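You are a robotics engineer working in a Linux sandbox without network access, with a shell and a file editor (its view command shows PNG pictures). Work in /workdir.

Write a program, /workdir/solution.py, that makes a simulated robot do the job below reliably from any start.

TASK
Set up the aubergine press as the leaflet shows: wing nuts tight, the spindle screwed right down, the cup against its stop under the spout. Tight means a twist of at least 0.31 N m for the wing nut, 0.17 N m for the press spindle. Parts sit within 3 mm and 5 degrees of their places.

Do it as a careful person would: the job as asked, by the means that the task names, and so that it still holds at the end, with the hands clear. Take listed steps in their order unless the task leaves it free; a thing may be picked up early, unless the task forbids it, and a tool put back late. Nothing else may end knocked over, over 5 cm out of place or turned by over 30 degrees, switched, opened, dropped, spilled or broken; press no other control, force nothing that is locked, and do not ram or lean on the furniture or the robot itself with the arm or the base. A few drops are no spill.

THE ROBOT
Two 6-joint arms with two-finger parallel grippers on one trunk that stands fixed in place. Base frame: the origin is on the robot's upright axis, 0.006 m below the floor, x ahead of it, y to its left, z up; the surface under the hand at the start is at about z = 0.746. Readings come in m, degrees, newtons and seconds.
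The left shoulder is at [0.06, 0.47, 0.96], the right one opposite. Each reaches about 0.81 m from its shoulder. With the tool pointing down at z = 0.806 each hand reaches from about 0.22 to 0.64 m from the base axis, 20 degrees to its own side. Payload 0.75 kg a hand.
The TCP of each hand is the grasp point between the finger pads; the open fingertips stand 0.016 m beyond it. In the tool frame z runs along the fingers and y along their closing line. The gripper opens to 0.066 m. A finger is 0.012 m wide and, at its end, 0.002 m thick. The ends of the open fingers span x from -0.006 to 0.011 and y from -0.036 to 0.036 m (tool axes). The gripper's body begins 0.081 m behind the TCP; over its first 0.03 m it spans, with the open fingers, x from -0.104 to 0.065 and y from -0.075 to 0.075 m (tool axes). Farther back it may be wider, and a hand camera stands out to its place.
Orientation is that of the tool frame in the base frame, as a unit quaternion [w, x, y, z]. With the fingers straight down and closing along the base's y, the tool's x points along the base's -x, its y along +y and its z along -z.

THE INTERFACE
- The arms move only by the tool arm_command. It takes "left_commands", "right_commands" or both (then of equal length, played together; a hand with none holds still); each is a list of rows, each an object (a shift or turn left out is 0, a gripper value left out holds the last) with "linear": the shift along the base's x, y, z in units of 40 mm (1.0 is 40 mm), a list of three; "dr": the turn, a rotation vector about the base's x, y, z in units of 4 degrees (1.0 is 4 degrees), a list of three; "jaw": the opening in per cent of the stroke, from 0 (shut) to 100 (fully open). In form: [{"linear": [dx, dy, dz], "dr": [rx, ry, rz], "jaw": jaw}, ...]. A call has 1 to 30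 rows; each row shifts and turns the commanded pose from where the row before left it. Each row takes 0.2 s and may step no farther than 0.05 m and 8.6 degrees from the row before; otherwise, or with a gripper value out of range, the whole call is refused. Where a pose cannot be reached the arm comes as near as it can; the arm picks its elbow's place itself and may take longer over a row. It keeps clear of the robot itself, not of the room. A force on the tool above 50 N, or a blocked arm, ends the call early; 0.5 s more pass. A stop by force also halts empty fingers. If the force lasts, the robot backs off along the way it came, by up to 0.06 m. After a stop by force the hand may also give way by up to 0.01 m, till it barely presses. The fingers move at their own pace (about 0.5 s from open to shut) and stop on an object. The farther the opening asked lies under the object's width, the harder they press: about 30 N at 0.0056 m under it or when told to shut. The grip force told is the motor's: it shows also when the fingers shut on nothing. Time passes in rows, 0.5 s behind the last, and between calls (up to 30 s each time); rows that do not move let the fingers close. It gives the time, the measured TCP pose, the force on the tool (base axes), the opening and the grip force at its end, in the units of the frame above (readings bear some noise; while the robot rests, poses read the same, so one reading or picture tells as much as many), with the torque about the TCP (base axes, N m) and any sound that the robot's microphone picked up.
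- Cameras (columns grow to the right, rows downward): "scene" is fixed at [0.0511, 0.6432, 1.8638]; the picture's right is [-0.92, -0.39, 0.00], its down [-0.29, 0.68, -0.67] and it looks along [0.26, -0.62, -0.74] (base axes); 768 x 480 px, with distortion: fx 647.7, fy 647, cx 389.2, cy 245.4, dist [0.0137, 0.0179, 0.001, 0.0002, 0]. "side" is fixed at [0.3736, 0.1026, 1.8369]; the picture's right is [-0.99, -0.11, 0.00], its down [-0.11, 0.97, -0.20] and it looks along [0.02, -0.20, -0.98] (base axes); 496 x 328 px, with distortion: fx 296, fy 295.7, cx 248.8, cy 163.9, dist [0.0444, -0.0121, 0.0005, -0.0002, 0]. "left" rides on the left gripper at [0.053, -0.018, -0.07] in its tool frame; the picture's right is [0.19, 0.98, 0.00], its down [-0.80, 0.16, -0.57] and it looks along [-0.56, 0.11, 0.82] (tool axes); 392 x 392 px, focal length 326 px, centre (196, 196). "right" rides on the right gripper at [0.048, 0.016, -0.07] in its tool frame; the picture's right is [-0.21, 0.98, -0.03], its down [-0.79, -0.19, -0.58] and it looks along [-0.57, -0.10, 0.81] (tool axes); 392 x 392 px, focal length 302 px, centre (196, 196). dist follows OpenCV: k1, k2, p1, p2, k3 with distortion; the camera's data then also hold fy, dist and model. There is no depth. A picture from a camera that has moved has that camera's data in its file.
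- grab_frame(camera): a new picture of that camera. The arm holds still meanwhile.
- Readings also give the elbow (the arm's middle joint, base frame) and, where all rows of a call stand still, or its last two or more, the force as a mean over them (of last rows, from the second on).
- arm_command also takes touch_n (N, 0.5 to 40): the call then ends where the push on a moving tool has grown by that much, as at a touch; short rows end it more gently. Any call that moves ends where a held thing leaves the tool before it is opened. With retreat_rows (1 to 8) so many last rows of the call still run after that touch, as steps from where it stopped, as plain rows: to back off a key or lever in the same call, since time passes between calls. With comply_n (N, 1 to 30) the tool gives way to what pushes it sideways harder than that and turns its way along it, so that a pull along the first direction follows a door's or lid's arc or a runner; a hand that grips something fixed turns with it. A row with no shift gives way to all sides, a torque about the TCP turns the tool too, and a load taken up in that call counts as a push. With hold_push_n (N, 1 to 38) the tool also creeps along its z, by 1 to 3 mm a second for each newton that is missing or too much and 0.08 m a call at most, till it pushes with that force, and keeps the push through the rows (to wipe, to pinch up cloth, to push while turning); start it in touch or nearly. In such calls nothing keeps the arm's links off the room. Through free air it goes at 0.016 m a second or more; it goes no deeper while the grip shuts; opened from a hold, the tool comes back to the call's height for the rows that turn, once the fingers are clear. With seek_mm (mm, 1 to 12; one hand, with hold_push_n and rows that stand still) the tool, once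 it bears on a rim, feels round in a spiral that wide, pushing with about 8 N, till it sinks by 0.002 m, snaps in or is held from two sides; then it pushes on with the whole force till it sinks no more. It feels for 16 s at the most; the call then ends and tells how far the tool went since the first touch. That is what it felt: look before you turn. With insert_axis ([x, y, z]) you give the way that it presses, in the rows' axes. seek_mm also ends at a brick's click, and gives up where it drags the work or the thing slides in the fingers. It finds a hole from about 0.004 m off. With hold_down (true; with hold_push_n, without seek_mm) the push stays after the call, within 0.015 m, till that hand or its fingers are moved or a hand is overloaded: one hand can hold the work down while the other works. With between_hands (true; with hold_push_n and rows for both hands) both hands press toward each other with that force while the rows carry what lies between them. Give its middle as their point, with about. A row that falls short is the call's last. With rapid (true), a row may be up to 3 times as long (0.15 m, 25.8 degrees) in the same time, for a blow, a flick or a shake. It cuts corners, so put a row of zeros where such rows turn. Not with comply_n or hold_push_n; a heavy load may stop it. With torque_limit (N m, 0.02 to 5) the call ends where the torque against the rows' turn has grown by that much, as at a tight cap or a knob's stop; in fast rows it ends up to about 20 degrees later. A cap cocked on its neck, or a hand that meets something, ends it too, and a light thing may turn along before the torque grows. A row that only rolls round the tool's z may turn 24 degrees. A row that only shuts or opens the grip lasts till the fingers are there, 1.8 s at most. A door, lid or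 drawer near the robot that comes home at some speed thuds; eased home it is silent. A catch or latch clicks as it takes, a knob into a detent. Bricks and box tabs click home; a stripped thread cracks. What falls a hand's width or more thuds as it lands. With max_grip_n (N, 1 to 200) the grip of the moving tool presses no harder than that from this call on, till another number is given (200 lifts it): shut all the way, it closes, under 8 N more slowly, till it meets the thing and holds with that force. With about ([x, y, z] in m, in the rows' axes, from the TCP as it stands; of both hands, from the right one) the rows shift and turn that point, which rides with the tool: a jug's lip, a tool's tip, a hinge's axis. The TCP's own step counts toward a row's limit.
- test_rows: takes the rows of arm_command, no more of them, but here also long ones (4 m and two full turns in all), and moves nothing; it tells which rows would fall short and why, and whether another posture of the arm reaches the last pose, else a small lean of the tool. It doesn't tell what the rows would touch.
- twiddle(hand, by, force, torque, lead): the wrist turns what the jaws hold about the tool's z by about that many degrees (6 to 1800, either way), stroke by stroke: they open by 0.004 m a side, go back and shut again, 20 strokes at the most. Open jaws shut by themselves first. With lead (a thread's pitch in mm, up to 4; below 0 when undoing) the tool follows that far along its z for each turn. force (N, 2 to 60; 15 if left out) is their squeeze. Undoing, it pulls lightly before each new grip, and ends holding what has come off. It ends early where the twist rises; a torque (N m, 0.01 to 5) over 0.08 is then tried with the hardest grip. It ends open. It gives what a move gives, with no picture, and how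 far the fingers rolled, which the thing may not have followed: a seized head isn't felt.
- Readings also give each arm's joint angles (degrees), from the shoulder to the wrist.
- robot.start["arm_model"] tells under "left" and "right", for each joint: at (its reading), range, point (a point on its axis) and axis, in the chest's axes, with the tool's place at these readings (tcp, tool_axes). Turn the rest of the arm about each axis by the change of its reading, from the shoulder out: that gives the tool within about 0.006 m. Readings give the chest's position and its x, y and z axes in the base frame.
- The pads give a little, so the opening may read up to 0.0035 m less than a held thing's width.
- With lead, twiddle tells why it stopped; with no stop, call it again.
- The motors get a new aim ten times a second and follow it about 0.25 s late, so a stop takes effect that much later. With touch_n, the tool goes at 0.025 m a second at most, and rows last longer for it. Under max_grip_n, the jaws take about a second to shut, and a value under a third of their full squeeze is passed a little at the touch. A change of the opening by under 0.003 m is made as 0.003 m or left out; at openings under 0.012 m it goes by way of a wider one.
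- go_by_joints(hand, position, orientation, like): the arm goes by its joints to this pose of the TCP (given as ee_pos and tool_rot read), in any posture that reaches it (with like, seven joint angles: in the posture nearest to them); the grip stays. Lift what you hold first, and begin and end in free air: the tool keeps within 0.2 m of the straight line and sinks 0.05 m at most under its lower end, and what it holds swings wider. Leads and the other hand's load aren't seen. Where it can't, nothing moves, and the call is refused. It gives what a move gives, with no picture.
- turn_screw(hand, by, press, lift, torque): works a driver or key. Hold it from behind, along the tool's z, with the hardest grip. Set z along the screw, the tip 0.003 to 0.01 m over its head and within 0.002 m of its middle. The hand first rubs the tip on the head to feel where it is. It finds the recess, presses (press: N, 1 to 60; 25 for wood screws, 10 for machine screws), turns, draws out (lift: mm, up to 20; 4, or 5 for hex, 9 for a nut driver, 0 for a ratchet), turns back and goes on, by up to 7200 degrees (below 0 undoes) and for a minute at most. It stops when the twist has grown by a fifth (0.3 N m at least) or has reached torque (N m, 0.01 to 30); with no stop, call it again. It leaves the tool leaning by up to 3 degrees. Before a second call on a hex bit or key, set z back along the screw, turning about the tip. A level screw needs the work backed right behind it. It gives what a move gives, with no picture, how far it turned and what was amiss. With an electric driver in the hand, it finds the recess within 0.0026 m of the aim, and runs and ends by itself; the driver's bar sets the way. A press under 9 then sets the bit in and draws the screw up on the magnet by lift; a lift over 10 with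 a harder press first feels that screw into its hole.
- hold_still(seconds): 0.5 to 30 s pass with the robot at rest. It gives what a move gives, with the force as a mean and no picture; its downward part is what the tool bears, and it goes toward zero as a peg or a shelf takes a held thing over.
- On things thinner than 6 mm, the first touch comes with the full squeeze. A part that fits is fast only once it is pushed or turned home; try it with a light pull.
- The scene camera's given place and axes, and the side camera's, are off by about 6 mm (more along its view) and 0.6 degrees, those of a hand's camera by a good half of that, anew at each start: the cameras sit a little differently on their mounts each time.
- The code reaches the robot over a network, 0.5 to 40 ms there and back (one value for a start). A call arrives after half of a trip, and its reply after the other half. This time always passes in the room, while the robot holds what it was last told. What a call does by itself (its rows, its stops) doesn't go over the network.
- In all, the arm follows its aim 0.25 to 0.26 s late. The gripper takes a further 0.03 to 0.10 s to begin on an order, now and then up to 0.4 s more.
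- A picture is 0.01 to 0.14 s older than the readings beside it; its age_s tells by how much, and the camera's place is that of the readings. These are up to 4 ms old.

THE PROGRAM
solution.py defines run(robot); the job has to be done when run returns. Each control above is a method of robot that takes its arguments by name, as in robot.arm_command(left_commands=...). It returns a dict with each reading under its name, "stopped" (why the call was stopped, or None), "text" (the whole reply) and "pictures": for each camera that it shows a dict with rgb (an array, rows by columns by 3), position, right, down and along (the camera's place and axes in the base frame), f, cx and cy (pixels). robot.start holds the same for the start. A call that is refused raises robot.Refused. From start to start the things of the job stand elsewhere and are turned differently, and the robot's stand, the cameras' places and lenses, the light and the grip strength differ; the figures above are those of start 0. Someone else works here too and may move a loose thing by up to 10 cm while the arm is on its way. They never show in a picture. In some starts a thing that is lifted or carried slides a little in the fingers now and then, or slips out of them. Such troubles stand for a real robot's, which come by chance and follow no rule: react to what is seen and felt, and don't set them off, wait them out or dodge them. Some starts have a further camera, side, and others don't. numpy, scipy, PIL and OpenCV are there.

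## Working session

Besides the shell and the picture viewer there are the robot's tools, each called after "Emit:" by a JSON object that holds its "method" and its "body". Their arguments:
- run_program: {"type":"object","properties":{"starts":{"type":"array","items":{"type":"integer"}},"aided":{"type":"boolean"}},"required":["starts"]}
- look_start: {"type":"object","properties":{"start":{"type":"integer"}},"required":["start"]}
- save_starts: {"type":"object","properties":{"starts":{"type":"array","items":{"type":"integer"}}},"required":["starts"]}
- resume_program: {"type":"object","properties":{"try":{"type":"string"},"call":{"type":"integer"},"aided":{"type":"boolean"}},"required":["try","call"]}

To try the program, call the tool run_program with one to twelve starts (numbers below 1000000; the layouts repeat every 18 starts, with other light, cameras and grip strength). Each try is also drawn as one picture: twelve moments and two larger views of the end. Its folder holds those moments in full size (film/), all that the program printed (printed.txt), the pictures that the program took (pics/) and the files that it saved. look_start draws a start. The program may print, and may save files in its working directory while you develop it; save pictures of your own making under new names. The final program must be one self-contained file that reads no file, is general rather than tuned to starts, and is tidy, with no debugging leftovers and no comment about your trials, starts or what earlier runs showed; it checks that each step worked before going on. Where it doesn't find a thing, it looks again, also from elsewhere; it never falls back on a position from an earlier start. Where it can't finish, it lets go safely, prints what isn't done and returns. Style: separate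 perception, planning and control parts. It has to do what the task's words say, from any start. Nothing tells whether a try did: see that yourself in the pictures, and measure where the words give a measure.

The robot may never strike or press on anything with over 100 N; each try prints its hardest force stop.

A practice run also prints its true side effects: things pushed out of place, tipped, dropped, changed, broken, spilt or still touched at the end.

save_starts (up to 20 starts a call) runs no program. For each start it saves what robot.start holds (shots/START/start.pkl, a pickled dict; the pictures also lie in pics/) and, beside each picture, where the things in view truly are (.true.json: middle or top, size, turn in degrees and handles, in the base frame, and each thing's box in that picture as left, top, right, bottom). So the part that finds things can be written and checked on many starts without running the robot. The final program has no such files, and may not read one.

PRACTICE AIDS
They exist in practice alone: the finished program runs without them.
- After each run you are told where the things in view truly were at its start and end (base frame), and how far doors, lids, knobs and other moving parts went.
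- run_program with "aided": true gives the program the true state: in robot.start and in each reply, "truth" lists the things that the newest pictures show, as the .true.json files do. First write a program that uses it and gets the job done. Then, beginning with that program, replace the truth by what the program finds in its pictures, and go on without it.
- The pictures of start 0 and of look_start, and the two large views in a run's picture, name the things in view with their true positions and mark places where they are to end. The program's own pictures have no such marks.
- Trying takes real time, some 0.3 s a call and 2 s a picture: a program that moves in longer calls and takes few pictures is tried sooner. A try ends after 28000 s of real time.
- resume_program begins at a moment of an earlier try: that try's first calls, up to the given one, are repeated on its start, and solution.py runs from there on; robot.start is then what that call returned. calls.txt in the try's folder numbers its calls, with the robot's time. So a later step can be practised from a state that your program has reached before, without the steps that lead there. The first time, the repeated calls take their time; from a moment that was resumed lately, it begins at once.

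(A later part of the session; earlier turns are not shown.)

```bash
cd /workdir && ls && ls runs | tail -20 && wc -l src/*.py && cat build.py
```

```text
build.py
dev
ed.py
exp
final_v31.py
lg.sh
lib.py
lint.py
mont.py
ov.sh
pics
plot.py
py
rg.sh
rl.py
runs
shots
solution.py
src
src_v14
src_v22
src_v23
src_v29
src_v30
src_v31
src_v32
start0
tmp
034_start4
034_start5
034_start6
034_start7
035_start1
035_start10
035_start12
035_start2
035_start3
035_start5
035_start8
035_start9
036_start27
036_start29
036_start30
036_start31
036_start32
036_start33
036_start36
036_start37
   180 src/a_geom.py
   200 src/b_shapes.py
   277 src/c_calib.py
   234 src/d_vision.py
   114 src/e_scene.py
   435 src/f_plan.py
   226 src/g_control.py
   472 src/h_job.py
   159 src/i_steps.py
    93 src/kin.py
  2390 total
#!/usr/bin/env python3
"""build.py final | build.py EXP [RUN CALL]"""
import sys,glob,pickle,zlib,base64,re
src=''.join(open(f).read() for f in sorted(glob.glob('/workdir/src/[a-z]_*.py')))
if sys.argv[1]=='final':
    src=re.sub(r'(?m)^ *say\(.*\n','',src)
else:
    R={}
    for run,n in zip(sys.argv[2::2],sys.argv[3::2]):
        C=pickle.load(open(f'/workdir/runs/{run}/log.pkl','rb'))['calls']; n=int(n); C=[c for c in C if c['n']<=n]
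        print(C[-1]['n'],C[-1]['name'],C[-1]['where'])
        rep=[c['reply'] for c in C if 'left_ee_pos' in c['reply']][-1]
        R[rep['clock']]=dict(n=n,state=C[-1]['state'],reply=rep)
    R=base64.b64encode(zlib.compress(pickle.dumps(R))).decode() if R else None
    src+=open('/workdir/dev/wrap.py').read()+f'RESUME={R!r}\n'+open(f'/workdir/exp/{sys.argv[1]}.py').read()
import lint; lint.check(src,sys.argv[1]=='final'); compile(src,'solution.py','exec'); open('/workdir/solution.py','w').write(src)
```

```bash
cd /workdir && cat src/f_plan.py
```

```text
# ======================================================================================
# Planning
# ======================================================================================

Grip = namedtuple("Grip", "point turn pad width cost play least_lean", defaults=(0.0, 20, 0))
Grip.__doc__ = """A way to hold a thing (mm, degrees): its point between the pads, the tool's heading from its x axis,
how far that point lies behind the fingertips, its width there, and how much wider than that the fingers open."""
Handling = namedtuple("Handling", "grips leans force lift")
Handling.__doc__ = """How a kind of thing is carried: the tool's leans, best first, the squeeze (N), the lift (mm)."""
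Thread = namedtuple("Thread", "pitch travel")
Thread.__doc__ = """How far a thing sinks with each turn, and from where it is set on to where it is tight (mm)."""
Place = namedtuple("Place", "poses entry sweep", defaults=(0.0,))
Place.__doc__ = """One end of a carry: poses that will do, the offset of the way in, a turn to leave room for."""
Hold = namedtuple("Hold", "cost hand grip tool")
Hold.__doc__ = """A grip by one hand at one lean; tool is the tool's pose in the thing's frame."""
Leg = namedtuple("Leg", "cost hold start goal")
Leg.__doc__ = """One carry, with the thing's pose at each end."""
Stance = namedtuple("Stance", "hand lean heading")
Stance.__doc__ = """The hand that screws a thing, the tool's lean, and the heading from which strokes are counted."""

BOSS, WING_TIPS, KNOB = Grip((0, 0, 8.5), 0, 3, 18), Grip((0, 0, 14.5), 90, 7, 46), Grip((0, 0, 87), 30, 10, 50)
HANDLING = {
    "basket": Handling([Grip((0, y, 70), 0, 12, 4) for y in (47.4, -47.4)], (10, 20, 30, 38, 45), 200, 35),
    "plunger": Handling([Grip((0, 0, 37), 0, 7, 30)], (25, 35, 42, 46, 50, 54, 12, 0), 200, 30),
    "tube": Handling([Grip((0, 0, 140), 0, 12, 20)], (50, 60, 40, 70, 30, 78, 20), 200, 45),
    "crossbar": Handling([Grip((-x, 0, 9), 0, 4, 34, 0.02 * x) for x in (0, 14, 28)],
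                         (20, 30, 38, 44, 49, 10), 200, 35),
    "nut": Handling([BOSS._replace(turn=a, cost=0.04 * abs(a)) for a in (0, -14, 14)]
                    + [WING_TIPS._replace(turn=90 + a, cost=1.2 + 0.1 * abs(a), play=14) for a in (0, -8, 8, -15, 15)],
                    (15, 22, 28, 34, 40, 46, 5), 200, 30),
    "spindle": Handling([KNOB], (15, 25, 32, 39, 46, 53, 60, 5), 200, 50),
    "cup": Handling([Grip((0, 0, 31), 0, 9, 55)], (30, 38, 43, 48, 20, 53, 10), 15, 30),
}
SIDELONG = [sign * lean for lean in (60, 70, 54, 80, 40, 30) for sign in (1, -1)]
FALLEN_HANDLING = {
    "tube": Handling([Grip((0, 0, z), 0, 5, 20, 0.015 * (135 - z), 13) for z in (135, 110, 85)], SIDELONG, 200, 45),
    "spindle": Handling([Grip((0, 0, z), turn, pad, 11.6, 0.07 * (52 - z) + 0.3 * (7 - pad), 12, lean)
                         for z, lean in ((52, 80), (45, 70), (37, 60), (30, 54))
                         for turn in range(0, 60, 15) for pad in (7, 3.5)], SIDELONG, 200, 45),
}
THREADS = {"nut": Thread(1.25, 8.3), "spindle": Thread(2.0, 20.0)}
JOINT_LOW = np.radians([-167, -96, 30, -167, 15, -167])
JOINT_HIGH = np.radians([167, 67, 165, 167, 119, 167])
JOINT_RAMP = np.radians([15, 8, 25, 15, 20, 15])
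PAD_MIDDLE, FINGERTIP = 3.0, 16.0
FINGER_END = np.array([PAD_MIDDLE, 0.0, FINGERTIP]) * MM
WING_SPOT = np.array([16.5, 6.0, 13.0])  # where the fingers' end is as it pushes a wing: along it, behind it, up (mm)
PRESS_SPOT = np.array([18.0, 2.2, 14.0])  # where a finger's edge meets a wing to force it on (mm)
WING_GAP, SWEEP_END, KNOB_SWING = 18 * DEG, 8 * DEG, 30 * DEG
BASKET_WEIGHT = 6.3  # N at the most; the other parts are light
HOVER = 24 * MM
RELAY_COST = 1.5


def finger_probes():
    """Points on the skin of a finger whose pad is at y = 0."""
    zs, points = (-80, -55, -35, 16), []
    sections = np.array([(-24, 31, 6, 26), (-24, 31, 5.5, 26), (-19, 25, 3.5, 22), (-3, 9, 0, 2)])
    for z in (*range(-80, -24, 8), *range(-24, 17, 5)):
        x0, x1, y0, y1 = (np.interp(z, zs, values) for values in sections.T)
        points += [(x, y, z) for x in np.linspace(x0, x1, 2 + int((x1 - x0) / 9)) for y in (y0, y1)]
        points += [(x, (y0 + y1) / 2, z) for x in (x0, x1)]
    return np.array(points) * MM


FINGER_PROBES = finger_probes()
BODY_BALLS = np.array([(1, y, -92, 24) for y in range(-60, 61, 15)] + [(-2, 0, z, 36) for z in (-125, -150, -175)]
                      + [(-84, 0, -118, 36), (-52, 0, -122, 28)]) * MM


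def joint_room(q):
    """For each joint, how far it is from full stretch, a straight wrist or its end: 0 there, 1 when well clear."""
    return np.minimum(np.minimum(q - JOINT_LOW, JOINT_HIGH - q) / JOINT_RAMP, 1)


def strain(q):
    room = joint_room(q)
    return math.inf if room.min() < -0.15 else float(((1 - room) ** 2 - 10 * np.minimum(room, 0)).sum())


def lifting_power(hand, tool):
    """The weight (N) that the shoulder's motor can raise there, against the friction that comes with it."""
    arm_lever, load_lever = (norm(level(tool @ [0, 0, z] - shoulder(hand))) for z in (-0.1, 0.0))
    return (7.0 - 7.8 * arm_lever) / load_lever


def spun(pose, step_deg):
    """The pose turned about its own axis in steps all the way round."""
    return [pose @ Pose(r=rot_z(a * DEG)) for a in range(0, 360, step_deg)]


def approach(grasp):
    """The tool's poses on the way to a grasp: where it takes a last look, above the grasp, and the grasp."""
    above = grasp.shifted(0.028 * UP)
    return [above.shifted(-0.04 * grasp.r[:, 2]).turned(0.15 * np.cross(UP, grasp.r[:, 2])), above, grasp]


def backed_off(tool):
    return tool.shifted(-0.06 * tool.r[:, 2])


def alike(thing):
    """The poses in which the thing would look just as it does."""
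    poses = spun(thing.pose, SYMMETRY.get(thing.kind, 10))
    if thing.fallen and thing.kind == "tube":
        poses += spun(Pose(thing.point(0, 0, TUBE_LENGTH), thing.pose.r @ rot_y(math.pi)), 10)
    return poses


def grip_pose(grip, scale, lean):
    """The tool's pose in the thing's frame."""
    axes = tool_axes(grip.turn * DEG, lean)
    return Pose((np.multiply(grip.point, scale) - axes @ [PAD_MIDDLE, 0, FINGERTIP - grip.pad]) * MM, axes)


def opening_for(grip):
    return min((grip.width + grip.play) * MM, JAW_STROKE)


def holds(thing):
    handling = (FALLEN_HANDLING if thing.fallen else HANDLING)[thing.kind]
    return [Hold(0.08 * rank + grip.cost, hand, grip, grip_pose(grip, thing.scale, lean * DEG))
            for hand in SIDE for rank, lean in enumerate(handling.leans) for grip in handling.grips
            if abs(lean) >= grip.least_lean]


def best_leg(thing, takes, puts):
    """The cheapest carry, given each hold's best (cost, pose) at its two ends."""
    legs = []
    for hold, take, put in zip(holds(thing), takes, puts):
        if take and put:
            overload = max(BASKET_WEIGHT * (thing.kind == "basket") - lifting_power(hold.hand, take[1] @ hold.tool), 0)
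            legs.append(Leg(hold.cost + take[0] + 1.5 * (put[0] + overload), hold, take[1], put[1]))
    return min(legs, key=lambda leg: leg.cost, default=Leg(math.inf, None, None, None))


def poke_pose(nut, stance, angle, spot=WING_SPOT):
    """The tool's pose with the end of its shut fingers behind a wing that stands at this angle."""
    axes = tool_axes(stance.heading, stance.lean)
    return Pose(nut.pose.p + rot_z(stance.heading + angle) @ spot * nut.scale * MM - axes @ FINGER_END, axes)


def poke_place(nut, stance, tool):
    """The angle of a wing that the fingers' end touches, and how far out and how high (mm) it does so."""
    offset = (tool @ FINGER_END - nut.pose.p) / (nut.scale * MM)
    out = math.sqrt(max(norm(offset[:2]) ** 2 - WING_SPOT[1] ** 2, 0))
    angle = bearing(offset) - math.atan2(WING_SPOT[1], out) - stance.heading
    return wrap(angle - 115 * DEG) + 115 * DEG, out, offset[2]


def finger_edge(axes):
    """The front corner of the lower one of the open fingers, in the frame of a tool with these axes."""
    return np.array([-2.5, math.copysign(34, -axes[2, 1]), FINGERTIP]) * MM


def crank_pose(nut, stance):
    """The tool's pose with the edge of one open finger on the wing that lies along the nut's x axis. The finger is
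    then a crank on the wrist, so the wrist's torque tells how hard it pushes."""
    way = nut.pose.yaw - 90 * DEG - stance.heading
    axes = tool_axes(stance.heading, stance.lean, -math.atan2(math.sin(way), math.cos(way) * math.cos(stance.lean)))
    return Pose(nut.point(*PRESS_SPOT) - axes @ finger_edge(axes), axes)


def stroke_start(thing, stance):
    """The angle at which the next stroke begins: behind a wing that can be pushed away, or on two flats of a knob."""
    yaw = thing.pose.yaw - stance.heading
    if thing.kind == "nut":
        return wrap(yaw - 124 * DEG, math.pi) + 124 * DEG + WING_GAP
    return min(wrap(yaw + (KNOB.turn - 12) * DEG, 60 * DEG) + 12 * DEG, KNOB_SWING + 6 * DEG)


def working_poses(thing, stance):
    """The tool's poses while it screws a thing, from the highest to the lowest."""
    if thing.kind == "nut":
        poses, top = [poke_pose(thing, stance, angle * DEG) for angle in range(10, 231, 55)], HOVER
    else:
        poses, top = [knob_pose(thing, stance, share * KNOB_SWING) for share in np.linspace(-1.2, 1.2, 9)], 0.0
    return [pose.shifted(height * UP) for height in (top, -THREADS[thing.kind].travel * MM) for pose in poses]


def knob_pose(spindle, stance, angle):
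    square = rot_z(stance.heading + angle - KNOB.turn * DEG)
    return Pose(spindle.pose.p, square) @ grip_pose(KNOB, spindle.scale, stance.lean)


def cheapest(options, extra_cost):
    """The option (cost, ...) that is cheapest once a dear extra cost is added, or None."""
    best = None
    for option in sorted((o for o in options if o[0] < math.inf), key=lambda o: o[0]):
        if best and option[0] >= best[0]:
            break
        cost = option[0] + extra_cost(*option[1:])
        if cost < (best[0] if best else math.inf):
            best = (cost, *option[1:])
    return best


def crowding(clearance, least, ample):
    return math.inf if clearance < least else 2 * max(0.0, (ample - clearance) / (ample - least)) ** 2


class Planner:
    """Chooses grips, viewpoints and free routes. It moves nothing."""

    def __init__(self, rig, scene):
        self.rig, self.scene = rig, scene
        self.arms = {}

    def note_arms(self, joints, openings):
        self.arms = {hand: (joints[hand], openings[hand]) for hand in SIDE}

    def obstacles(self, hand=None, without=None):
        """The things about, and with a hand named, the other arm and its load."""
        things = self.scene.others(without) + [Thing("trunk", Pose())]
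        if hand:
            (q, opening), load = self.arms[OTHER[hand]], self.scene.held.get(OTHER[hand])
            things += self.rig.bodies(OTHER[hand], q, opening)
            things += [load.at(self.rig.tool(OTHER[hand], q) @ load.pose)] if load else []
        return things

    def balls(self, hand, qs, opening, load):
        """Middles (posture x ball x 3) and radii of balls that cover the arm and its load."""
        finger, camera = FINGER_PROBES + [0, opening / 2, 0], self.rig.mount(hand) @ [0, 0, -13 * MM]
        points = np.vstack([finger, finger * [1, -1, 1]] + ([load.surface()] if load else []))
        balls = np.vstack([np.pad(points, ((0, 0), (0, 1))), BODY_BALLS, [*camera, 14 * MM],
                           [32 * MM, camera[1], -84 * MM, 10 * MM]])
        middles = []
        for q in qs:
            hinges, tool = self.rig.limbs(hand, q)
            middles.append(np.vstack([tool @ balls[:, :3], np.linspace(hinges[1], hinges[2], 8)]))
        return np.array(middles), np.concatenate([balls[:, 3], np.full(8, 40 * MM)])

    def clearance(self, hand, qs, opening, obstacles, load=None, finger_bonus=0.0, floor=0.015):
        """For each posture the least distance, up to 5 cm, to the obstacles and to a floor above the table."""
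        middles, radii = self.balls(hand, qs, opening, load)
        radii = np.broadcast_to(np.where(radii, radii, -finger_bonus), middles.shape[:2])
        gaps = np.minimum(middles[..., 2] - np.minimum(radii, 9 * radii) - self.rig.table - floor, 0.05)
        for thing in obstacles:
            near = thing.bounds_distance(middles) - radii < gaps.min(1, keepdims=True)
            if near.any():
                gaps[near] = np.minimum(gaps[near], thing.distance(middles[near]) - radii[near])
        return gaps.min(1)

    def blend(self, hand, a, b):
        """Postures from a to b; a load tilts no more than it must. None if the arm can't follow them."""
        shares = np.linspace(0, 1, 3 + int(np.abs((b - a) * [1, 1, 0.7, 0.4, 0.4, 0.4]).max() / (1.2 * DEG)))
        qs = a + np.outer(shares, b - a)
        if hand in self.scene.held:
            ups = [self.rig.tool(hand, q).r[2] for q in (a, b)]
            for i, share in enumerate(shares):
                hinges, tool = self.rig.limbs(hand, qs[i])
                righting = np.cross(tool.r @ unit(ups[0] + share * (ups[1] - ups[0])), UP)
                qs[i] = self.rig.joints(hand, tool.turned(righting, hinges[2]))
            room = joint_room(qs)
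            if np.abs(np.diff(qs, axis=0)).max() > 15 * DEG or room.min() < min(room[[0, -1]].min(), -0.15) - 0.2:
                return None
            if self.scene.held[hand].kind == "basket" and self.overtaxes(hand, qs):
                return None
        return qs

    def overtaxes(self, hand, qs):
        """Whether the shoulder has to raise the basket where it may be too weak, and is weaker than where it is now."""
        now, *powers = (lifting_power(hand, forward(hand, q)) for q in (self.arms[hand][0], *qs[1:]))
        rises = np.maximum(-np.diff(qs[:, 1]), 0)
        return rises[np.less(powers, min(BASKET_WEIGHT, now - 0.1))].sum() > 1 * DEG

    def drag(self, hand):
        """The tool's pose after drawing its load over the table, past the other things, to where it lifts best."""
        (q, opening), load, options = self.arms[hand], self.scene.held[hand], []
        tool, obstacles = self.rig.tool(hand, q), self.obstacles(hand)
        for turn, length in itertools.product(range(-60, 61, 20), (0.03, 0.06, 0.09)):
            goal = tool.shifted(length * along(bearing(shoulder(hand) - tool.p) + turn * DEG))
            qs = [self.rig.joints(hand, pose) for pose in straight(tool, goal, 6)[1:]]
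            options.append((max(map(strain, qs)) - lifting_power(hand, goal), goal, qs))
        best = cheapest(options, lambda goal, qs: crowding(
            self.clearance(hand, qs, opening, obstacles, load, floor=-0.05).min(), 5 * MM, 15 * MM))
        if best is None:
            raise Trouble(f"the {load.kind} can't be drawn nearer")
        return best[1]

    def retreats(self, hand, q):
        """The posture itself, and some with the tool higher and nearer to the shoulder."""
        tool = self.rig.tool(hand, q)
        inward = unit(level(shoulder(hand) - tool.p))
        qs = [self.rig.joints(hand, tool.shifted(up * UP + back * inward))
              for up in (0.0, 0.04, 0.1, 0.18, 0.28) for back in (0.0, 0.05, 0.12, 0.22) if up or back]
        return [q] + [v for v in qs if strain(v) < math.inf]

    def route(self, hand, goal):
        """Finely spaced postures that lead the arm, with what it holds, to the goal posture."""
        (start, opening), load = self.arms[hand], self.scene.held.get(hand)
        obstacles, known = self.obstacles(hand), {}
        ends = np.array([self.rig.tool(hand, q).p for q in (start, goal)])
        end_gaps = self.clearance(hand, [start, goal], opening, obstacles, load)

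        def stretch(a, b, margin):
            key = a.tobytes() + b.tobytes()
            if key not in known:
                qs, least = self.blend(hand, a, b), -1.0
                if qs is not None:
                    places = np.array([self.rig.tool(hand, q).p for q in qs])
                    gaps = self.clearance(hand, qs, opening, obstacles, load)
                    excused = (end_gaps - 2 * MM + 0.12 * norm(places[:, None] - ends)).min(1)
                    least = gaps[gaps < excused].min(initial=1.0)
                known[key] = qs, least
            return known[key][0] if known[key][1] > margin else None

        ways = [[start, a, b, goal] for a in self.retreats(hand, start) for b in self.retreats(hand, goal)]
        ways.sort(key=lambda way: np.abs(np.diff(way, axis=0)[:, :3]).max(1).sum())
        for margin in (0.035, 0.02, 0.008):
            for way in ways:
                if all(stretch(way[i], way[i + 1], margin) is not None for i in (0, 2, 1)):
                    return np.vstack([stretch(a, b, margin) for a, b in zip(way, way[1:])])
        raise Trouble(f"the {hand} arm has no free route")

    def lookout(self, hand, points, distance, eyes=(), screens=()):
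        """A posture from which the hand's camera sees the points well, and not as the eyes before did."""
        middle, obstacles, options = points.mean(0), self.obstacles(hand) + list(screens), []
        for turn, lean, far in itertools.product(range(-90, 91, 15), range(-25, 56, 16), (1, 1.3, 1.7, 2.2)):
            axes = tool_axes(bearing(middle - shoulder(hand)) + turn * DEG, lean * DEG)
            camera = Pose(r=axes) @ self.rig.mount(hand)
            ray = camera.r @ unit([0, -0.17, 1])
            q = self.rig.joints(hand, Pose(middle - far * distance * ray - camera.p, axes))
            sameness = sum(4 * max(0.0, 1 - norm(np.cross(ray, unit(middle - eye))) / 0.75) for eye in eyes)
            cost = strain(q) + 1.5 * far + sameness + 0.3 * np.abs(q - self.arms[hand][0]).max()
            options.append((cost, q, middle - far * distance * ray))

        def hindrance(q, eye):
            cost = crowding(self.clearance(hand, [q], JAW_STROKE, obstacles)[0], 0.028, 0.045)
            if cost < math.inf:
                lifted = points + 3 * MM * unit(eye - points)
                cost += 6 * np.any([thing.hides(eye, lifted) for thing in obstacles], axis=0).mean()
            return cost

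        best = cheapest(options, hindrance)
        if best is None:
            raise Trouble(f"the {hand} camera can't be brought into view")
        return best[1]

    def tightness(self, hand, qs, opening, obstacles):
        gaps = self.clearance(hand, qs, opening, obstacles, finger_bonus=3 * MM, floor=0.0)
        return crowding(gaps.min(), 3 * MM, 13 * MM)

    def best_end(self, name, hold, place):
        """The cheapest (cost, pose) among the poses at one end of a carry with this hold, or None."""
        options = []
        for pose in place.poses:
            tool = pose @ hold.tool
            cant = abs(tool.r[2, 1])
            if tool.r[2, 2] < 0.01 and cant < 0.25 and strain(self.rig.joints(hold.hand, tool)) < math.inf:
                tools = [tool.shifted(t * place.entry) for t in (1, 0.6, 0.3)] + approach(tool)
                tools += [tool.turned(t * place.sweep * UP, pose.p) for t in (0.5, 1) if place.sweep]
                qs = np.array([self.rig.joints(hold.hand, t) for t in tools])
                cost = max(map(strain, qs)) + 0.05 * (np.ptp(qs, axis=0).max() ** 4 + qs[0, 5] ** 2) + 6 * cant
                if name == "basket":  # far out, its weight adds so much friction that the arm can hardly lift it
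                    cost += 200 * max(norm(level(tool.p - shoulder(hold.hand))) - 0.6, 0.0) ** 2
                options.append((cost, pose, qs))
        obstacles = self.obstacles(without=name)
        return cheapest(options, lambda pose, qs: self.tightness(hold.hand, qs, opening_for(hold.grip), obstacles))

    def ends(self, name, place):
        return [self.best_end(name, hold, place) for hold in holds(self.scene.things[name])]

    def spare_places(self, name, thing):
        """Free places on the table where both hands reach, the roomiest first."""
        obstacles, places = self.obstacles(without=name), []
        laid = thing.resting(self.rig.table, FALLS[thing.kind][0][1] * DEG if thing.fallen else 0.0).pose
        spots = np.array(list(itertools.product(np.arange(0.25, 0.46, 0.02), np.arange(-0.14, 0.15, 0.02), laid.p[2:])))
        for yaw in range(0, 360, 30) if thing.fallen else range(0, SYMMETRY.get(thing.kind, 1), 20):
            axes = rot_z(yaw * DEG) @ laid.r
            points = spots[:, None] + thing.at(Pose(r=axes)).surface()[::3]
            room = np.min([obstacle.distance(points).min(1) for obstacle in obstacles], axis=0)
            for side in (-0.05, 0.05):
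                best = np.argmax(np.minimum(room, 0.07) - 0.25 * norm(spots[:, :2] - [0.3, side]))
                if room[best] > 0.02:
                    places.append((room[best], Place(alike(thing.at(Pose(spots[best], axes))), HOVER * UP)))
        return [place for _, place in sorted(places, key=lambda item: -item[0])]

    def carry(self, name, place):
        """The whole cost, the next carry toward the place, and the spare place where that ends, if the thing has to
        change hands or be taken anew."""
        thing = self.scene.things[name]
        takes, puts = self.ends(name, Place(alike(thing), HANDLING[thing.kind].lift * MM * UP)), self.ends(name, place)
        direct = best_leg(thing, takes, puts)
        options = [(direct.cost, direct, None)]
        if direct.cost > RELAY_COST and (thing.kind != "spindle" or thing.fallen):
            for spare in self.spare_places(name, thing):
                between = self.ends(name, spare)
                first = best_leg(thing, takes, between)
                options.append((first.cost + best_leg(thing, between, puts).cost + RELAY_COST, first, spare))
        return min(options, key=lambda option: option[0])

    def room_to_turn(self, hand, axis):
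        """How far, up to a quarter turn, the tool can swing clockwise about the upright through this point."""
        (q, opening), room = self.arms[hand], 20 * DEG
        tool, obstacles = self.rig.tool(hand, q), self.obstacles(hand)
        while room < 89 * DEG:
            turned = tool.turned(-(room + 8 * DEG) * UP, axis)
            qs = [self.rig.joints(hand, turned.shifted(height * UP)) for height in (0.0, HOVER)]
            if max(map(strain, qs)) + self.tightness(hand, qs, opening + 21 * MM, obstacles) == math.inf:
                break
            room += 5 * DEG
        return room

    def stance(self, name):
        """The easiest stance from which a thing can be screwed all the way down."""
        thing, options = self.scene.things[name], []
        for hand, lean, turn in itertools.product(SIDE, range(24, 61, 3), range(-30, 31, 10)):
            stance = Stance(hand, lean * DEG, bearing(thing.pose.p - shoulder(hand)) + turn * DEG)
            qs = [self.rig.joints(hand, pose) for pose in working_poses(thing, stance)]
            options.append((max(map(strain, qs)) + 0.025 * lean + 0.01 * abs(turn), stance, qs))
        obstacles, opening = self.obstacles(without=name), 0.0 if thing.kind == "nut" else JAW_STROKE
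        best = cheapest(options, lambda stance, qs: self.tightness(stance.hand, qs[:len(qs) // 2], opening, obstacles))
        if best is None:
            raise Trouble(f"no hand can turn the {name}")
        return best[1]

    def crank(self, name):
        """How best to force a nut on: the hand, the nut's pose with the wing to push along x, and the tool's pose."""
        nut, options = self.scene.things[name], []
        for hand, wing, lean, turn in itertools.product(SIDE, alike(nut), range(24, 61, 4), range(-30, 31, 10)):
            stance = Stance(hand, lean * DEG, bearing(wing.p - shoulder(hand)) + turn * DEG)
            angle = (wing.yaw - stance.heading) / DEG % 360
            if 40 < angle < 172:
                tool = crank_pose(nut.at(wing), stance)
                qs = [self.rig.joints(hand, pose) for pose in (backed_off(tool), tool.shifted(HOVER * UP), tool)]
                cost = 2 * max(map(strain, qs)) + 0.025 * lean + 0.005 * abs(turn) + 0.015 * abs(angle - 150)
                options.append((cost, qs, hand, wing, tool))
        obstacles = self.obstacles(without=name)
        best = cheapest(options, lambda qs, hand, *_: self.tightness(hand, qs, JAW_STROKE, obstacles))
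        if best is None:
            raise Trouble(f"no hand can tighten the {name}")
        return best[2:]
```

```bash
cd /workdir && cat src/h_job.py
```

```text
# ======================================================================================
# Skills: looking, taking, setting down, screwing
# ======================================================================================

# Viewpoints high above the table: bearing from the shoulder toward the middle, reach, height, turn, lean, roll.
SURVEY = ((0, 0.28, 1.09, 0, -25, 0), (5, 0.42, 1.12, 25, -10, 15), (8, 0.49, 1.10, 60, 15, 0),
          (20, 0.40, 1.06, -15, 5, -20), (25, 0.29, 1.14, 10, -15, 0), (30, 0.44, 1.06, -35, -15, 0),
          (35, 0.56, 1.10, 20, 40, 20), (42, 0.42, 1.12, 0, 0, -15), (45, 0.58, 1.06, -45, 25, 0),
          (55, 0.45, 1.06, 15, -15, 10), (58, 0.48, 1.10, -70, 5, -10), (50, 0.58, 1.08, -10, 45, 0))
NUT_TWIST = 0.31  # N m
KNOB_SQUEEZE = 12  # N; the knob's lobes prise the fingers apart at about 0.6 N m


class Skills:
    def __init__(self, robot):
        self.link = Link(robot)
        self.rig = Rig(robot.start)
        self.scene = Scene(self.rig)
        self.planner = Planner(self.rig, self.scene)
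        self.arms = {hand: Arm(self.link, self.rig, hand) for hand in SIDE}
        self.origins, self.poor_eyes = {}, {}
        self.fixed_cameras = [name for name in robot.start["pictures"] if name not in SIDE]

    @property
    def plan(self):
        self.planner.note_arms(self.link.joints(), self.link.openings())
        return self.planner

    def view(self, camera):
        return self.rig.view(camera, self.link.picture(camera), self.link.joints(), self.link.openings())

    def move(self, hand, q):
        persist(lambda: self.arms[hand].travel(self.plan.route(hand, q), 0.7 if hand in self.scene.held else 1.0))

    def rest_posture(self, hand):
        return inverse(hand, Pose(shoulder(hand) + [0.24, 0.1 * SIDE[hand], 0.13], tool_axes(20 * DEG * SIDE[hand], 0)))

    def is_parked(self, hand):
        return np.abs(self.arms[hand].q - self.rest_posture(hand)).max() < 5 * DEG

    def park(self, hand):
        if not self.is_parked(hand):
            self.move(hand, self.rest_posture(hand))

    def survey(self, offset=0.0):
        """Pictures of the whole table from both hands and the fixed cameras."""
        views = [self.view(camera) for camera in self.fixed_cameras]
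        for hand, arm in self.arms.items():
            inward = -SIDE[hand] * DEG
            for way, reach, height, turn, lean, roll in SURVEY:
                place = level(shoulder(hand)) + reach * along(way * inward + offset) + height * UP
                axes = tool_axes((way + turn) * inward, lean * DEG, roll * inward)
                arm.travel([arm.q, inverse(hand, Pose(place, axes))])
                views.append(self.view(hand))
            arm.travel([arm.q, self.rest_posture(hand)])
        return views

    def get_ready(self):
        """Calibrates the arms and finds the press and its parts."""
        for hand, arm in self.arms.items():
            arm.travel([arm.q, self.rest_posture(hand)])
            arm.relax()
        views, missing = [], ["table"]
        for offset in (0, 8 * DEG, -8 * DEG):
            views += self.survey(offset)
            calibrate(self.rig, views)
            missing = self.scene.search_all(views)
            if not missing:
                return
        raise Trouble("not found: " + ", ".join(missing))

    def look(self, hand, points, distance, count=2, screens=(), views=()):
        """Adds pictures of these points by one hand's camera, each from another side."""
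        views = list(views)
        for _ in range(count):
            self.move(hand, self.plan.lookout(hand, points, distance, [v.pose.p for v in views], screens))
            views.append(self.view(hand))
        return views

    def refit(self, name, views, *spreads):
        """Corrects where a thing stands; tells whether all the views show it there."""
        thing = self.scene.things[name]
        turns = (0, 45, -45, 90) if thing.kind == "nut" else (0, 20, -20) if thing.fallen else (0,)
        fits = [self.scene.fit(name, thing.at(thing.pose @ Pose(r=rot_z(turn * DEG))), views, spread)
                for spread in spreads for turn in turns]
        fit = max(filter(None, fits), key=lambda f: f.quality + 0.04 * (f is fits[0]), default=None)
        if fit and fit.weakest > 0.75 * GOOD_FIT[fit.thing.kind]:
            self.scene.things[name] = fit.thing
            return True
        return False

    def refit_held(self, hand, views, spread):
        """Corrects how a thing sits in the fingers; a tube, whose flanks fit anywhere, is tried at several heights."""
        held, others = self.scene.held[hand], self.scene.others(None)
        fits = {slid: EdgeFit(self.rig, held.at(held.pose @ Pose(-slid * MM * UP)), views, spread, others, hand)
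                for slid in (range(-10, 26, 5) if held.kind == "tube" else (0,))}
        fit = fits[max(fits, key=lambda slid: fits[slid].quality - 0.06 * (abs(slid) > 5))]
        if fit.quality > 0.9 * GOOD_FIT[fit.thing.kind]:
            self.scene.held[hand] = fit.thing
            return True
        return False

    def find(self, name):
        """Looks for a thing that is not where it was: about that place first, then all over the table."""
        last = self.scene.things[name]
        hand = "left" if last.pose.p[1] > -0.05 else "right"
        self.park(OTHER[hand])
        self.arms[hand].jaws(JAW_STROKE)
        below = level(last.pose.p) + self.rig.table * UP
        around = np.array([below + 0.08 * along(a * DEG) + 0.02 * UP for a in range(0, 360, 45)])
        views = self.look(hand, around, 0.36, 3, [Thing("zone", Pose(below), solids=[Tube(130, 0, 60)])])
        if not self.scene.search_again(name, views + [self.view(camera) for camera in self.fixed_cameras]):
            self.park(hand)
            if not self.scene.search_again(name, self.survey(), thorough=True):
                raise Trouble(f"the {name} is not to be found")

    def reach(self, name, hand, hold, opening, may_lean=False):
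        """Takes two close looks at a thing and sets the open fingers about it; tells whether it was at its place."""
        arm, things = self.arms[hand], self.scene.things
        self.park(OTHER[hand])
        arm.jaws(JAW_STROKE)
        eyes = [approach(things[name].pose @ hold)[0] @ self.rig.mount(hand).p, *self.poor_eyes.pop(name, ())]
        self.move(hand, self.plan.lookout(hand, things[name].surface()[::4], 0.19, eyes))
        views, spreads = [self.view(hand)], [resting_leeway(things[name], 2)]
        if may_lean:
            spreads.append(spreads[0] + leeway((4, 4, 0.5), (4, 4, 0)))
        if not any(self.refit(name, views, spread) for spread in spreads):
            self.poor_eyes[name] = [views[0].pose.p]
            return False
        self.move(hand, self.rig.joints(hand, approach(things[name].pose @ hold)[0]))
        views.append(self.view(hand))
        if not any(self.refit(name, chosen, spread) for spread in spreads for chosen in (views, views[1:])):
            return False
        _, above, grasp = approach(things[name].pose @ hold)
        arm.jaws(opening)
        arm.slide(above)
        arm.relax()
        arm.settle(above, aside=1.5 * MM, height=4 * MM)
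        if not self.scene.has_gone(name, [self.view(hand)], 0.6):
            arm.slide(grasp.shifted(2 * MM * UP), 0.25)
            if arm.tool.p[2] - grasp.p[2] < 12 * MM and arm.settle(grasp, height=1.3 * MM):
                return True
        say("REACH failed", arm.miss(grasp, (0, 0, 0))[:3] / MM)
        arm.relax()
        self.withdraw(hand)
        return False

    def grasp(self, hand, thing, grip, force):
        """Shuts the fingers; tells whether they stopped at the thing's width."""
        arm = self.arms[hand]
        arm.jaws(0.0, force)
        say("opening %.1f for %.1f" % (arm.opening / MM, grip.width * thing.scale))
        return arm.opening > 1 * MM and -4.5 < arm.opening / MM - grip.width * thing.scale < 3 + 0.1 * grip.width

    def take(self, name, leg):
        """Takes hold of a thing; tells whether that worked."""
        hand, things = leg.hold.hand, self.scene.things
        arm = self.arms[hand]
        things[name] = things[name].at(leg.start)
        if not self.reach(name, hand, leg.hold.tool, opening_for(leg.hold.grip), may_lean=PARTS[name] in FALLS):
            return False
        if not self.grasp(hand, things[name], leg.hold.grip, HANDLING[PARTS[name]].force):
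            arm.jaws(opening_for(leg.hold.grip))
            self.withdraw(hand)
            return False
        held = arm.tool.inverse() @ things[name].pose
        held = held.shifted([0, leg.hold.tool.inverse().p[1] - held.p[1], 0])
        self.origins[hand] = name, things[name].pose
        self.scene.held[hand] = things.pop(name).at(held)
        return True

    def hoist(self, hand):
        """Lifts the held thing; where it is too heavy for that, draws it nearer first."""
        arm, kind = self.arms[hand], self.scene.held[hand].kind
        for _ in range(3):
            start = arm.tool
            if arm.lift(HANDLING[kind].lift * MM):
                say("load %.1f" % arm.load, tr(kind, arm.tool.p))
                self.refit_held(hand, [self.view(hand)], leeway((1.5, 1, 1.5), (3, 3, 3)))
                return
            say("TOO HEAVY", (arm.tool.p - start.p) / MM, tr(kind, arm.tool.p))
            arm.load /= 2
            arm.slide(start, 0.3)
            arm.slide(self.plan.drag(hand), 0.3)
            self.origins[hand] = self.origins[hand][0], self.origins[hand][1].shifted(level(arm.tool.p - start.p))
            say("dragged", (arm.tool.p - start.p) / MM, tr(kind, arm.tool.p))
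        raise Trouble(f"the {kind} can't be lifted")

    def refit_base(self, base, views):
        """Corrects where the press stands, and the part of it that takes the next one."""
        for name in dict.fromkeys(("press", base)):
            self.refit(name, views, leeway((1.5, 1.5, 1), (0, 0, 0.3 * (name in SYMMETRY))))

    def measure(self, hand, base, points):
        """Sees, with both hands' cameras, where the held thing is against its base."""
        views = self.look(OTHER[hand], points, 0.17 + norm(np.ptp(points, axis=0)) / 2, views=[self.view(hand)])
        self.park(OTHER[hand])
        if base:
            self.refit_base(base, views)
        return any(self.refit_held(hand, views, leeway((2 * wide,) * 3, (3 * wide,) * 3)) for wide in (1, 3))

    def tool_for(self, hand, pose):
        """The tool's pose that brings the held thing to this pose."""
        return pose @ self.scene.held[hand].pose.inverse()

    def withdraw(self, hand):
        away, above, _ = approach(self.arms[hand].tool)
        self.arms[hand].slide(above, 0.3)
        self.arms[hand].slide(away)

    def let_go(self, hand, pose=None):
        """Opens the hand, takes it away, and notes where the thing comes to rest."""
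        arm = self.arms[hand]
        held, width = self.scene.held.pop(hand), arm.opening
        self.scene.things[self.origins[hand][0]] = held.at(pose or arm.tool @ held.pose)
        arm.load = 0.0
        arm.relax()
        arm.jaws(width + 8 * MM)
        arm.jaws(width + 21 * MM)
        self.withdraw(hand)

    def insert(self, hand, base, seat, depth):
        """Lowers the held thing into its seat, a pose in its base's frame, which it enters from this height."""
        arm, things = self.arms[hand], self.scene.things
        for _ in range(4):
            pose = things[base].pose @ seat if base else seat
            hover = (depth + HOVER) * UP + 1.5 * MM * arm.load * unit(level(shoulder(hand) - pose.p))
            self.move(hand, self.rig.joints(hand, self.tool_for(hand, pose).shifted(hover)))
            arm.relax()
            surface = self.scene.held[hand].at(pose.shifted((depth + HOVER / 2) * UP)).surface()
            if not self.measure(hand, base, surface[surface[:, 2] < surface[:, 2].min() + 0.03][::3]):
                continue
            pose = things[base].pose @ seat if base else seat
            goal, point = self.tool_for(hand, pose), self.scene.held[hand].pose.p
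            if self.enter(arm, goal, point, depth):
                if not base or self.scene.held[hand].kind not in THREADS or self.engage(hand):
                    return
            arm.relax()
            arm.slide(arm.tool.shifted((depth + HOVER + arm.miss(goal, point)[2]) * UP), 0.3)
        raise Trouble(f"the {self.origins[hand][0]} does not go into its seat")

    def enter(self, arm, goal, point, depth):
        """Lines a held point up above a rim and lowers it to the goal; tells whether it got there."""
        arm.slide(goal.shifted((depth + 15 * MM) * UP), 0.3)
        arm.relax()
        arm.settle(goal.shifted((depth + 11 * MM) * UP), point, 0.9 * MM, 4 * MM, 0.8 * DEG)
        if depth > 15 * MM and arm.lower(goal.shifted((depth - 9 * MM) * UP), point) > 0:
            say("blocked at the rim")
            return False
        kind, on_rod = self.scene.held[arm.hand].kind, depth > 0.1  # from there a tube can only slide home
        beyond, left = (10 if kind in THREADS else 4) * MM, 0.0
        with suppress(Halted if on_rod else ()):
            if depth > 15 * MM:
                arm.feed(goal.shifted(6 * MM * UP))
            left = arm.lower(goal.shifted(-beyond * UP), point, gently=kind == "cup") - beyond
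        say("left %.1f" % (left / MM), tr(self.scene.held[arm.hand].kind, arm.tool @ point))
        return on_rod or left < (11 if kind == "basket" else 4) * MM  # the heavy basket may sag in the fingers

    def engage(self, hand):
        """Rights the held thing and turns it into its thread; tells whether it then withstands a light pull."""
        arm = self.arms[hand]
        now = arm.tool @ self.scene.held[hand].pose
        upright = self.tool_for(hand, Pose(now.p, rot_z(now.yaw)))
        if now.tilt > 1 * DEG:
            arm.slide(upright.shifted(-1.5 * MM * UP), 0.2)
            say("righted from %.1f to %.1f" % (now.tilt / DEG, (arm.tool @ self.scene.held[hand].pose).tilt / DEG), tr(self.scene.held[hand].kind, now.p))
        angle = -self.plan.room_to_turn(hand, now.p)
        arm.swing(now.p, angle, upright.turned(angle * UP, now.p).shifted(-3 * MM * UP), 0.5)
        low = arm.tool
        try:
            arm.slide(low.shifted(10 * MM * UP), 0.2)
        except Halted:
            return True
        risen = arm.tool.p[2] - low.p[2]
        say("engage %.0f risen %.1f" % (angle / DEG, risen / MM), tr(self.scene.held[hand].kind, now.p), arm.opening)
        arm.relax()
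        return risen < 5 * MM

    def centre(self, hand, spot):
        """Slides the held thing, just clear of what it stands on, to this spot."""
        arm, held = self.arms[hand], self.scene.held[hand].pose
        now = arm.tool @ held
        goal = self.tool_for(hand, Pose(level(spot) + (now.p[2] + 1.5 * MM) * UP, rot_z(now.yaw)))
        way = level(goal.p - arm.tool.p)
        if norm(way) > 8 * MM:
            arm.slide(goal.shifted(-4 * MM * unit(way)), 0.15)
        arm.settle(goal, held.p, 0.6 * MM, 1.2 * MM, tries=8)
        say("centred", arm.miss(goal, held.p)[:3] / MM, tr(self.scene.held[hand].kind, arm.tool @ held.p))

    def put_back(self, hand):
        """Sets the held thing down where it was taken or, failing that, on what is below it."""
        arm = self.arms[hand]
        try:
            self.insert(hand, None, self.origins[hand][1], HANDLING[self.scene.held[hand].kind].lift * MM - 20 * MM)
        except Trouble:
            if arm.opening > 1 * MM:
                arm.lower(arm.tool.shifted((self.rig.table + 0.02 - arm.tool.p[2]) * UP))
        self.let_go(hand)

    def make_safe(self):
        """Frees the hands after a mishap; tells whether a thing has slipped out of one."""
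        lost = False
        for hand, arm in self.arms.items():
            if hand in self.scene.held:
                arm.jaws(0.0, HANDLING[self.scene.held[hand].kind].force)
                if arm.opening > 1 * MM:
                    self.put_back(hand)
                else:
                    lost = True
                    self.let_go(hand)
            elif not self.is_parked(hand):
                arm.jaws(arm.opening + 16 * MM)
                self.withdraw(hand)
        return lost

    def note_turn(self, name, turn):
        """Notes that a thing has been turned, and has gone along its thread."""
        thing = self.scene.things[name]
        sunk = THREADS[thing.kind].pitch * thing.scale * MM * turn / (2 * math.pi)
        self.scene.things[name] = thing.at(thing.pose.turned(turn * UP).shifted(sunk * UP))

    def screw_nut(self, name):
        """Runs a started nut down and forces it on until it is tight."""
        for _ in range(20):
            self.run_down(name)
            if self.force_on(name):
                return
        raise Trouble(f"the {name} does not get tight")

    def run_down(self, name):
        """Pushes a nut round by its wings, half a turn a stroke, until it sticks."""
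        things, stance = self.scene.things, self.plan.stance(name)
        arm, stuck = self.arms[stance.hand], False
        say("STANCE", stance.hand, np.degrees(stance[1:]), "%.0f" % (bearing(things[name].pose.p - shoulder(arm.hand)) / DEG))
        self.park(OTHER[arm.hand])
        arm.jaws(0.0)
        self.move(arm.hand, self.rig.joints(arm.hand, poke_pose(things[name], stance, math.pi).shifted(HOVER * UP)))
        for _ in range(30):
            self.refit(name, [self.view(arm.hand)], leeway((0.6, 0.6, 0.6), (0, 0, 10)))
            if stuck:
                return
            nut, angle = things[name], stroke_start(things[name], stance)
            say("STROKE", "%.0f" % (angle / DEG), nut.pose.p / MM, "%.0f" % (nut.pose.yaw / DEG % 180), tr("nut", nut.pose.p))
            set_down(arm, poke_pose(nut, stance, angle), FINGER_END)
            stuck = sweep(arm, nut, stance)
            self.note_turn(name, poke_place(nut, stance, arm.tool)[0] - angle + WING_GAP)
            arm.relax()
            arm.slide(arm.tool.shifted(HOVER * UP), 1.0)
            arm.slide(poke_pose(things[name], stance, math.pi).shifted(HOVER * UP), 1.0)
        raise Trouble(f"the {name} does not go down")

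    def force_on(self, name):
        """Tightens a nut that has come down on its seat; tells whether that worked."""
        things, (hand, wing, tool) = self.scene.things, self.plan.crank(name)
        arm, things[name] = self.arms[hand], things[name].at(wing)
        self.park(OTHER[hand])
        arm.jaws(JAW_STROKE)
        self.move(hand, self.rig.joints(hand, backed_off(tool)))
        self.refit(name, [self.view(hand)], leeway((1, 1, 0.6), (0, 0, 3)))
        nut, tool = things[name], things[name].pose @ (wing.inverse() @ tool)
        say("CRANK", hand, "lean %.0f" % (180 - tool.tilt / DEG), "wing %.0f from heading, %.0f from radial" % ((wing.yaw - bearing(tool.r[:, 2])) / DEG % 360, (wing.yaw - bearing(wing.p - shoulder(hand))) / DEG % 360), "%.0f" % (nut.pose.yaw / DEG % 180), tr("nut", nut.pose.p))
        set_down(arm, tool.shifted(8 * MM * wing.r[:, 1]), finger_edge(tool.r))
        arm.settle(tool.shifted(1.5 * MM * wing.r[:, 1]), finger_edge(tool.r), 1 * MM, 1.2 * MM, 3 * DEG, 5)
        arm.relax()
        twist = press_home(arm, nut, finger_edge(tool.r))
        say("TWIST %.2f" % twist, bool(self.view(hand)))
        arm.relax()
        self.withdraw(hand)
        return twist > 1.25 * NUT_TWIST

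    def screw_spindle(self, name):
        """Turns a started spindle by its knob, a sixth of a turn a stroke, until it is tight."""
        things, stance = self.scene.things, self.plan.stance(name)
        arm, start = self.arms[stance.hand], knob_pose(things[name], stance, stroke_start(things[name], stance))
        say("STANCE", stance.hand, np.degrees(stance[1:]), "%.0f" % (bearing(things[name].pose.p - shoulder(arm.hand)) / DEG))
        if not self.reach(name, arm.hand, things[name].pose.inverse() @ start, JAW_STROKE):
            raise Trouble(f"the {name} is not on its thread")
        for _ in range(80):
            tight = False
            if self.grasp(arm.hand, things[name], KNOB, KNOB_SQUEEZE):
                before = arm.heading
                tight = wrench(arm, things[name], stance)
                self.note_turn(name, wrap(arm.heading - before))
                say("stroke %.0f" % (wrap(arm.heading - before) / DEG), things[name].pose.p / MM, "%.0f" % (things[name].pose.yaw / DEG % 60), tr("spindle"))
            arm.relax()
            arm.jaws(JAW_STROKE)
            if tight:
                return self.withdraw(arm.hand)
            self.swing_back(name, stance)
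        raise Trouble(f"the {name} does not get tight")

    def swing_back(self, name, stance):
        """Takes the open fingers round the knob to where the next stroke begins, as the hand's camera sees it."""
        arm, things = self.arms[stance.hand], self.scene.things
        angle = stroke_start(things[name], stance)
        for _ in range(3):
            turn = wrap(stance.heading + angle - arm.heading)
            arm.swing(things[name].pose.p, turn, knob_pose(things[name], stance, angle), 1.2)
            views = [self.view(arm.hand)]
            if not self.refit(name, views, leeway((0.7, 0.7, 0.7), (0, 0, 6))):
                self.refit(name, views, leeway((2, 2, 2), (0, 0, 20)))
            planned, angle = angle, stroke_start(things[name], stance)
            if abs(angle - planned) < 6 * DEG:
                break
        arm.settle(knob_pose(things[name], stance, angle), (0, 0, 0), 1.5 * MM, 2 * MM, 2 * DEG, 6)


def set_down(arm, pose, point):
    """Brings the tool down from above, so that this point of it is where the pose has it."""
    arm.slide(pose.shifted(HOVER * UP), 1.0)
    arm.relax()
    arm.slide(pose)
    arm.settle(pose, point, 1.5 * MM, 2 * MM, 3 * DEG, 4)


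def sweep(arm, nut, stance):
    """Pushes a wing round to the far side with the fingers' end; tells whether it stuck on the way."""
    tolerance, step = np.array([1.2 * MM, 1.2 * MM, 1.5 * MM, 3 * DEG, 3 * DEG, 3 * DEG]), 20 * DEG
    angle, drag, stalls = poke_place(nut, stance, arm.tool)[0], 1.0, 0
    for _ in range(24):
        goal = max(angle - step, SWEEP_END)
        force = drag * along(stance.heading + goal - 90 * DEG)
        arm.nudge(poke_pose(nut, stance, goal), FINGER_END, tolerance, force=force)
        before, (angle, out, _) = angle, poke_place(nut, stance, arm.tool)
        say("   sweep %.0f drag %.1f" % (angle / DEG, drag), np.array(poke_place(nut, stance, arm.tool)[1:]), (tr("nut", nut.pose.p) + "]").split("]")[1][:11], "%.0f" % norm(arm.link.reply[arm.hand + "_force"]))
        drag = float(np.clip(drag + 1.5 * (angle - goal) / step, 1, 8))
        stalls = stalls + 1 if before - angle < step / 4 else 0
        if stalls == 3 or abs(out - WING_SPOT[0]) > 4.5:  # the fingers may slide along a wing that has stuck
            return True
        if angle < SWEEP_END + step / 2:
            break
    return False


def press_home(arm, nut, edge):
    """Pushes ever harder on a wing with a finger's edge; gives the twist that the nut has borne at the least."""
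    tolerance, twists = np.array([1 * MM, 1 * MM, 1.2 * MM, 3 * DEG, 3 * DEG, 3 * DEG]), [0.0, 0.0]
    for force in range(2, 46, 2):
        place = nut.own(arm.tool @ edge)
        turn, stray = bearing(place) - bearing(PRESS_SPOT), norm(place[:2]) - norm(PRESS_SPOT[:2])
        if not (-40 * DEG < turn < 15 * DEG and abs(stray) < 5 and abs(place[2] - PRESS_SPOT[2]) < 6):
            break
        way, face = nut.pose.yaw + 0.6 * turn - 90 * DEG, -arm.tool.r[:, 0]  # the fingers bend by the rest of the turn
        share = face @ along(way) + 0.2 * abs(face[2])  # friction up or down the wing may add to the torque
        twists.append(-arm.roll_torque / edge[1] / share * norm(place[:2]) * nut.scale * MM)
        say("   press %.0f N: %.0f r %.1f z %.1f" % (force - 2, turn / DEG, norm(place[:2]), place[2]), (tr("nut", nut.pose.p) + "]").split("]")[1][:11], "twist %.2f roll %.2f" % (twists[-1], arm.roll_torque), np.round(arm.link.reply[arm.hand + "_force"] @ rot_z(way + math.pi)), (arm.aim + arm.band(arm.q)[0] - arm.q) / DEG)
        if np.mean(twists[-3:]) > 1.5 * NUT_TWIST:
            break
        goal = arm.tool.shifted(nut.point(*rot_z(turn - 3 * DEG) @ PRESS_SPOT) - arm.tool @ edge)
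        try:
            arm.nudge(goal, edge, tolerance, force=force * along(way - 1.3 * DEG * stray))
        except Halted:
            break
    return np.convolve(twists, np.ones(3) / 3).max()


def wrench(arm, spindle, stance):
    """Turns the gripped knob to the stroke's end; tells whether it stopped so hard that it prised the fingers apart."""
    narrowest = arm.opening
    for _ in range(7):
        angle = wrap(arm.heading - stance.heading)
        if angle < 3 * DEG - KNOB_SWING:
            break
        goal = max(angle - 16 * DEG, -KNOB_SWING)
        arm.swing(spindle.pose.p, goal - angle, knob_pose(spindle, stance, goal))
        say("   wrench", self_text(arm), tr("spindle")[20:])
        narrowest = min(narrowest, arm.opening)
        if arm.opening > narrowest + 1.2 * MM and arm.roll_torque / arm.tool.r[2, 2] > 0.17:
            return True
    return False
```

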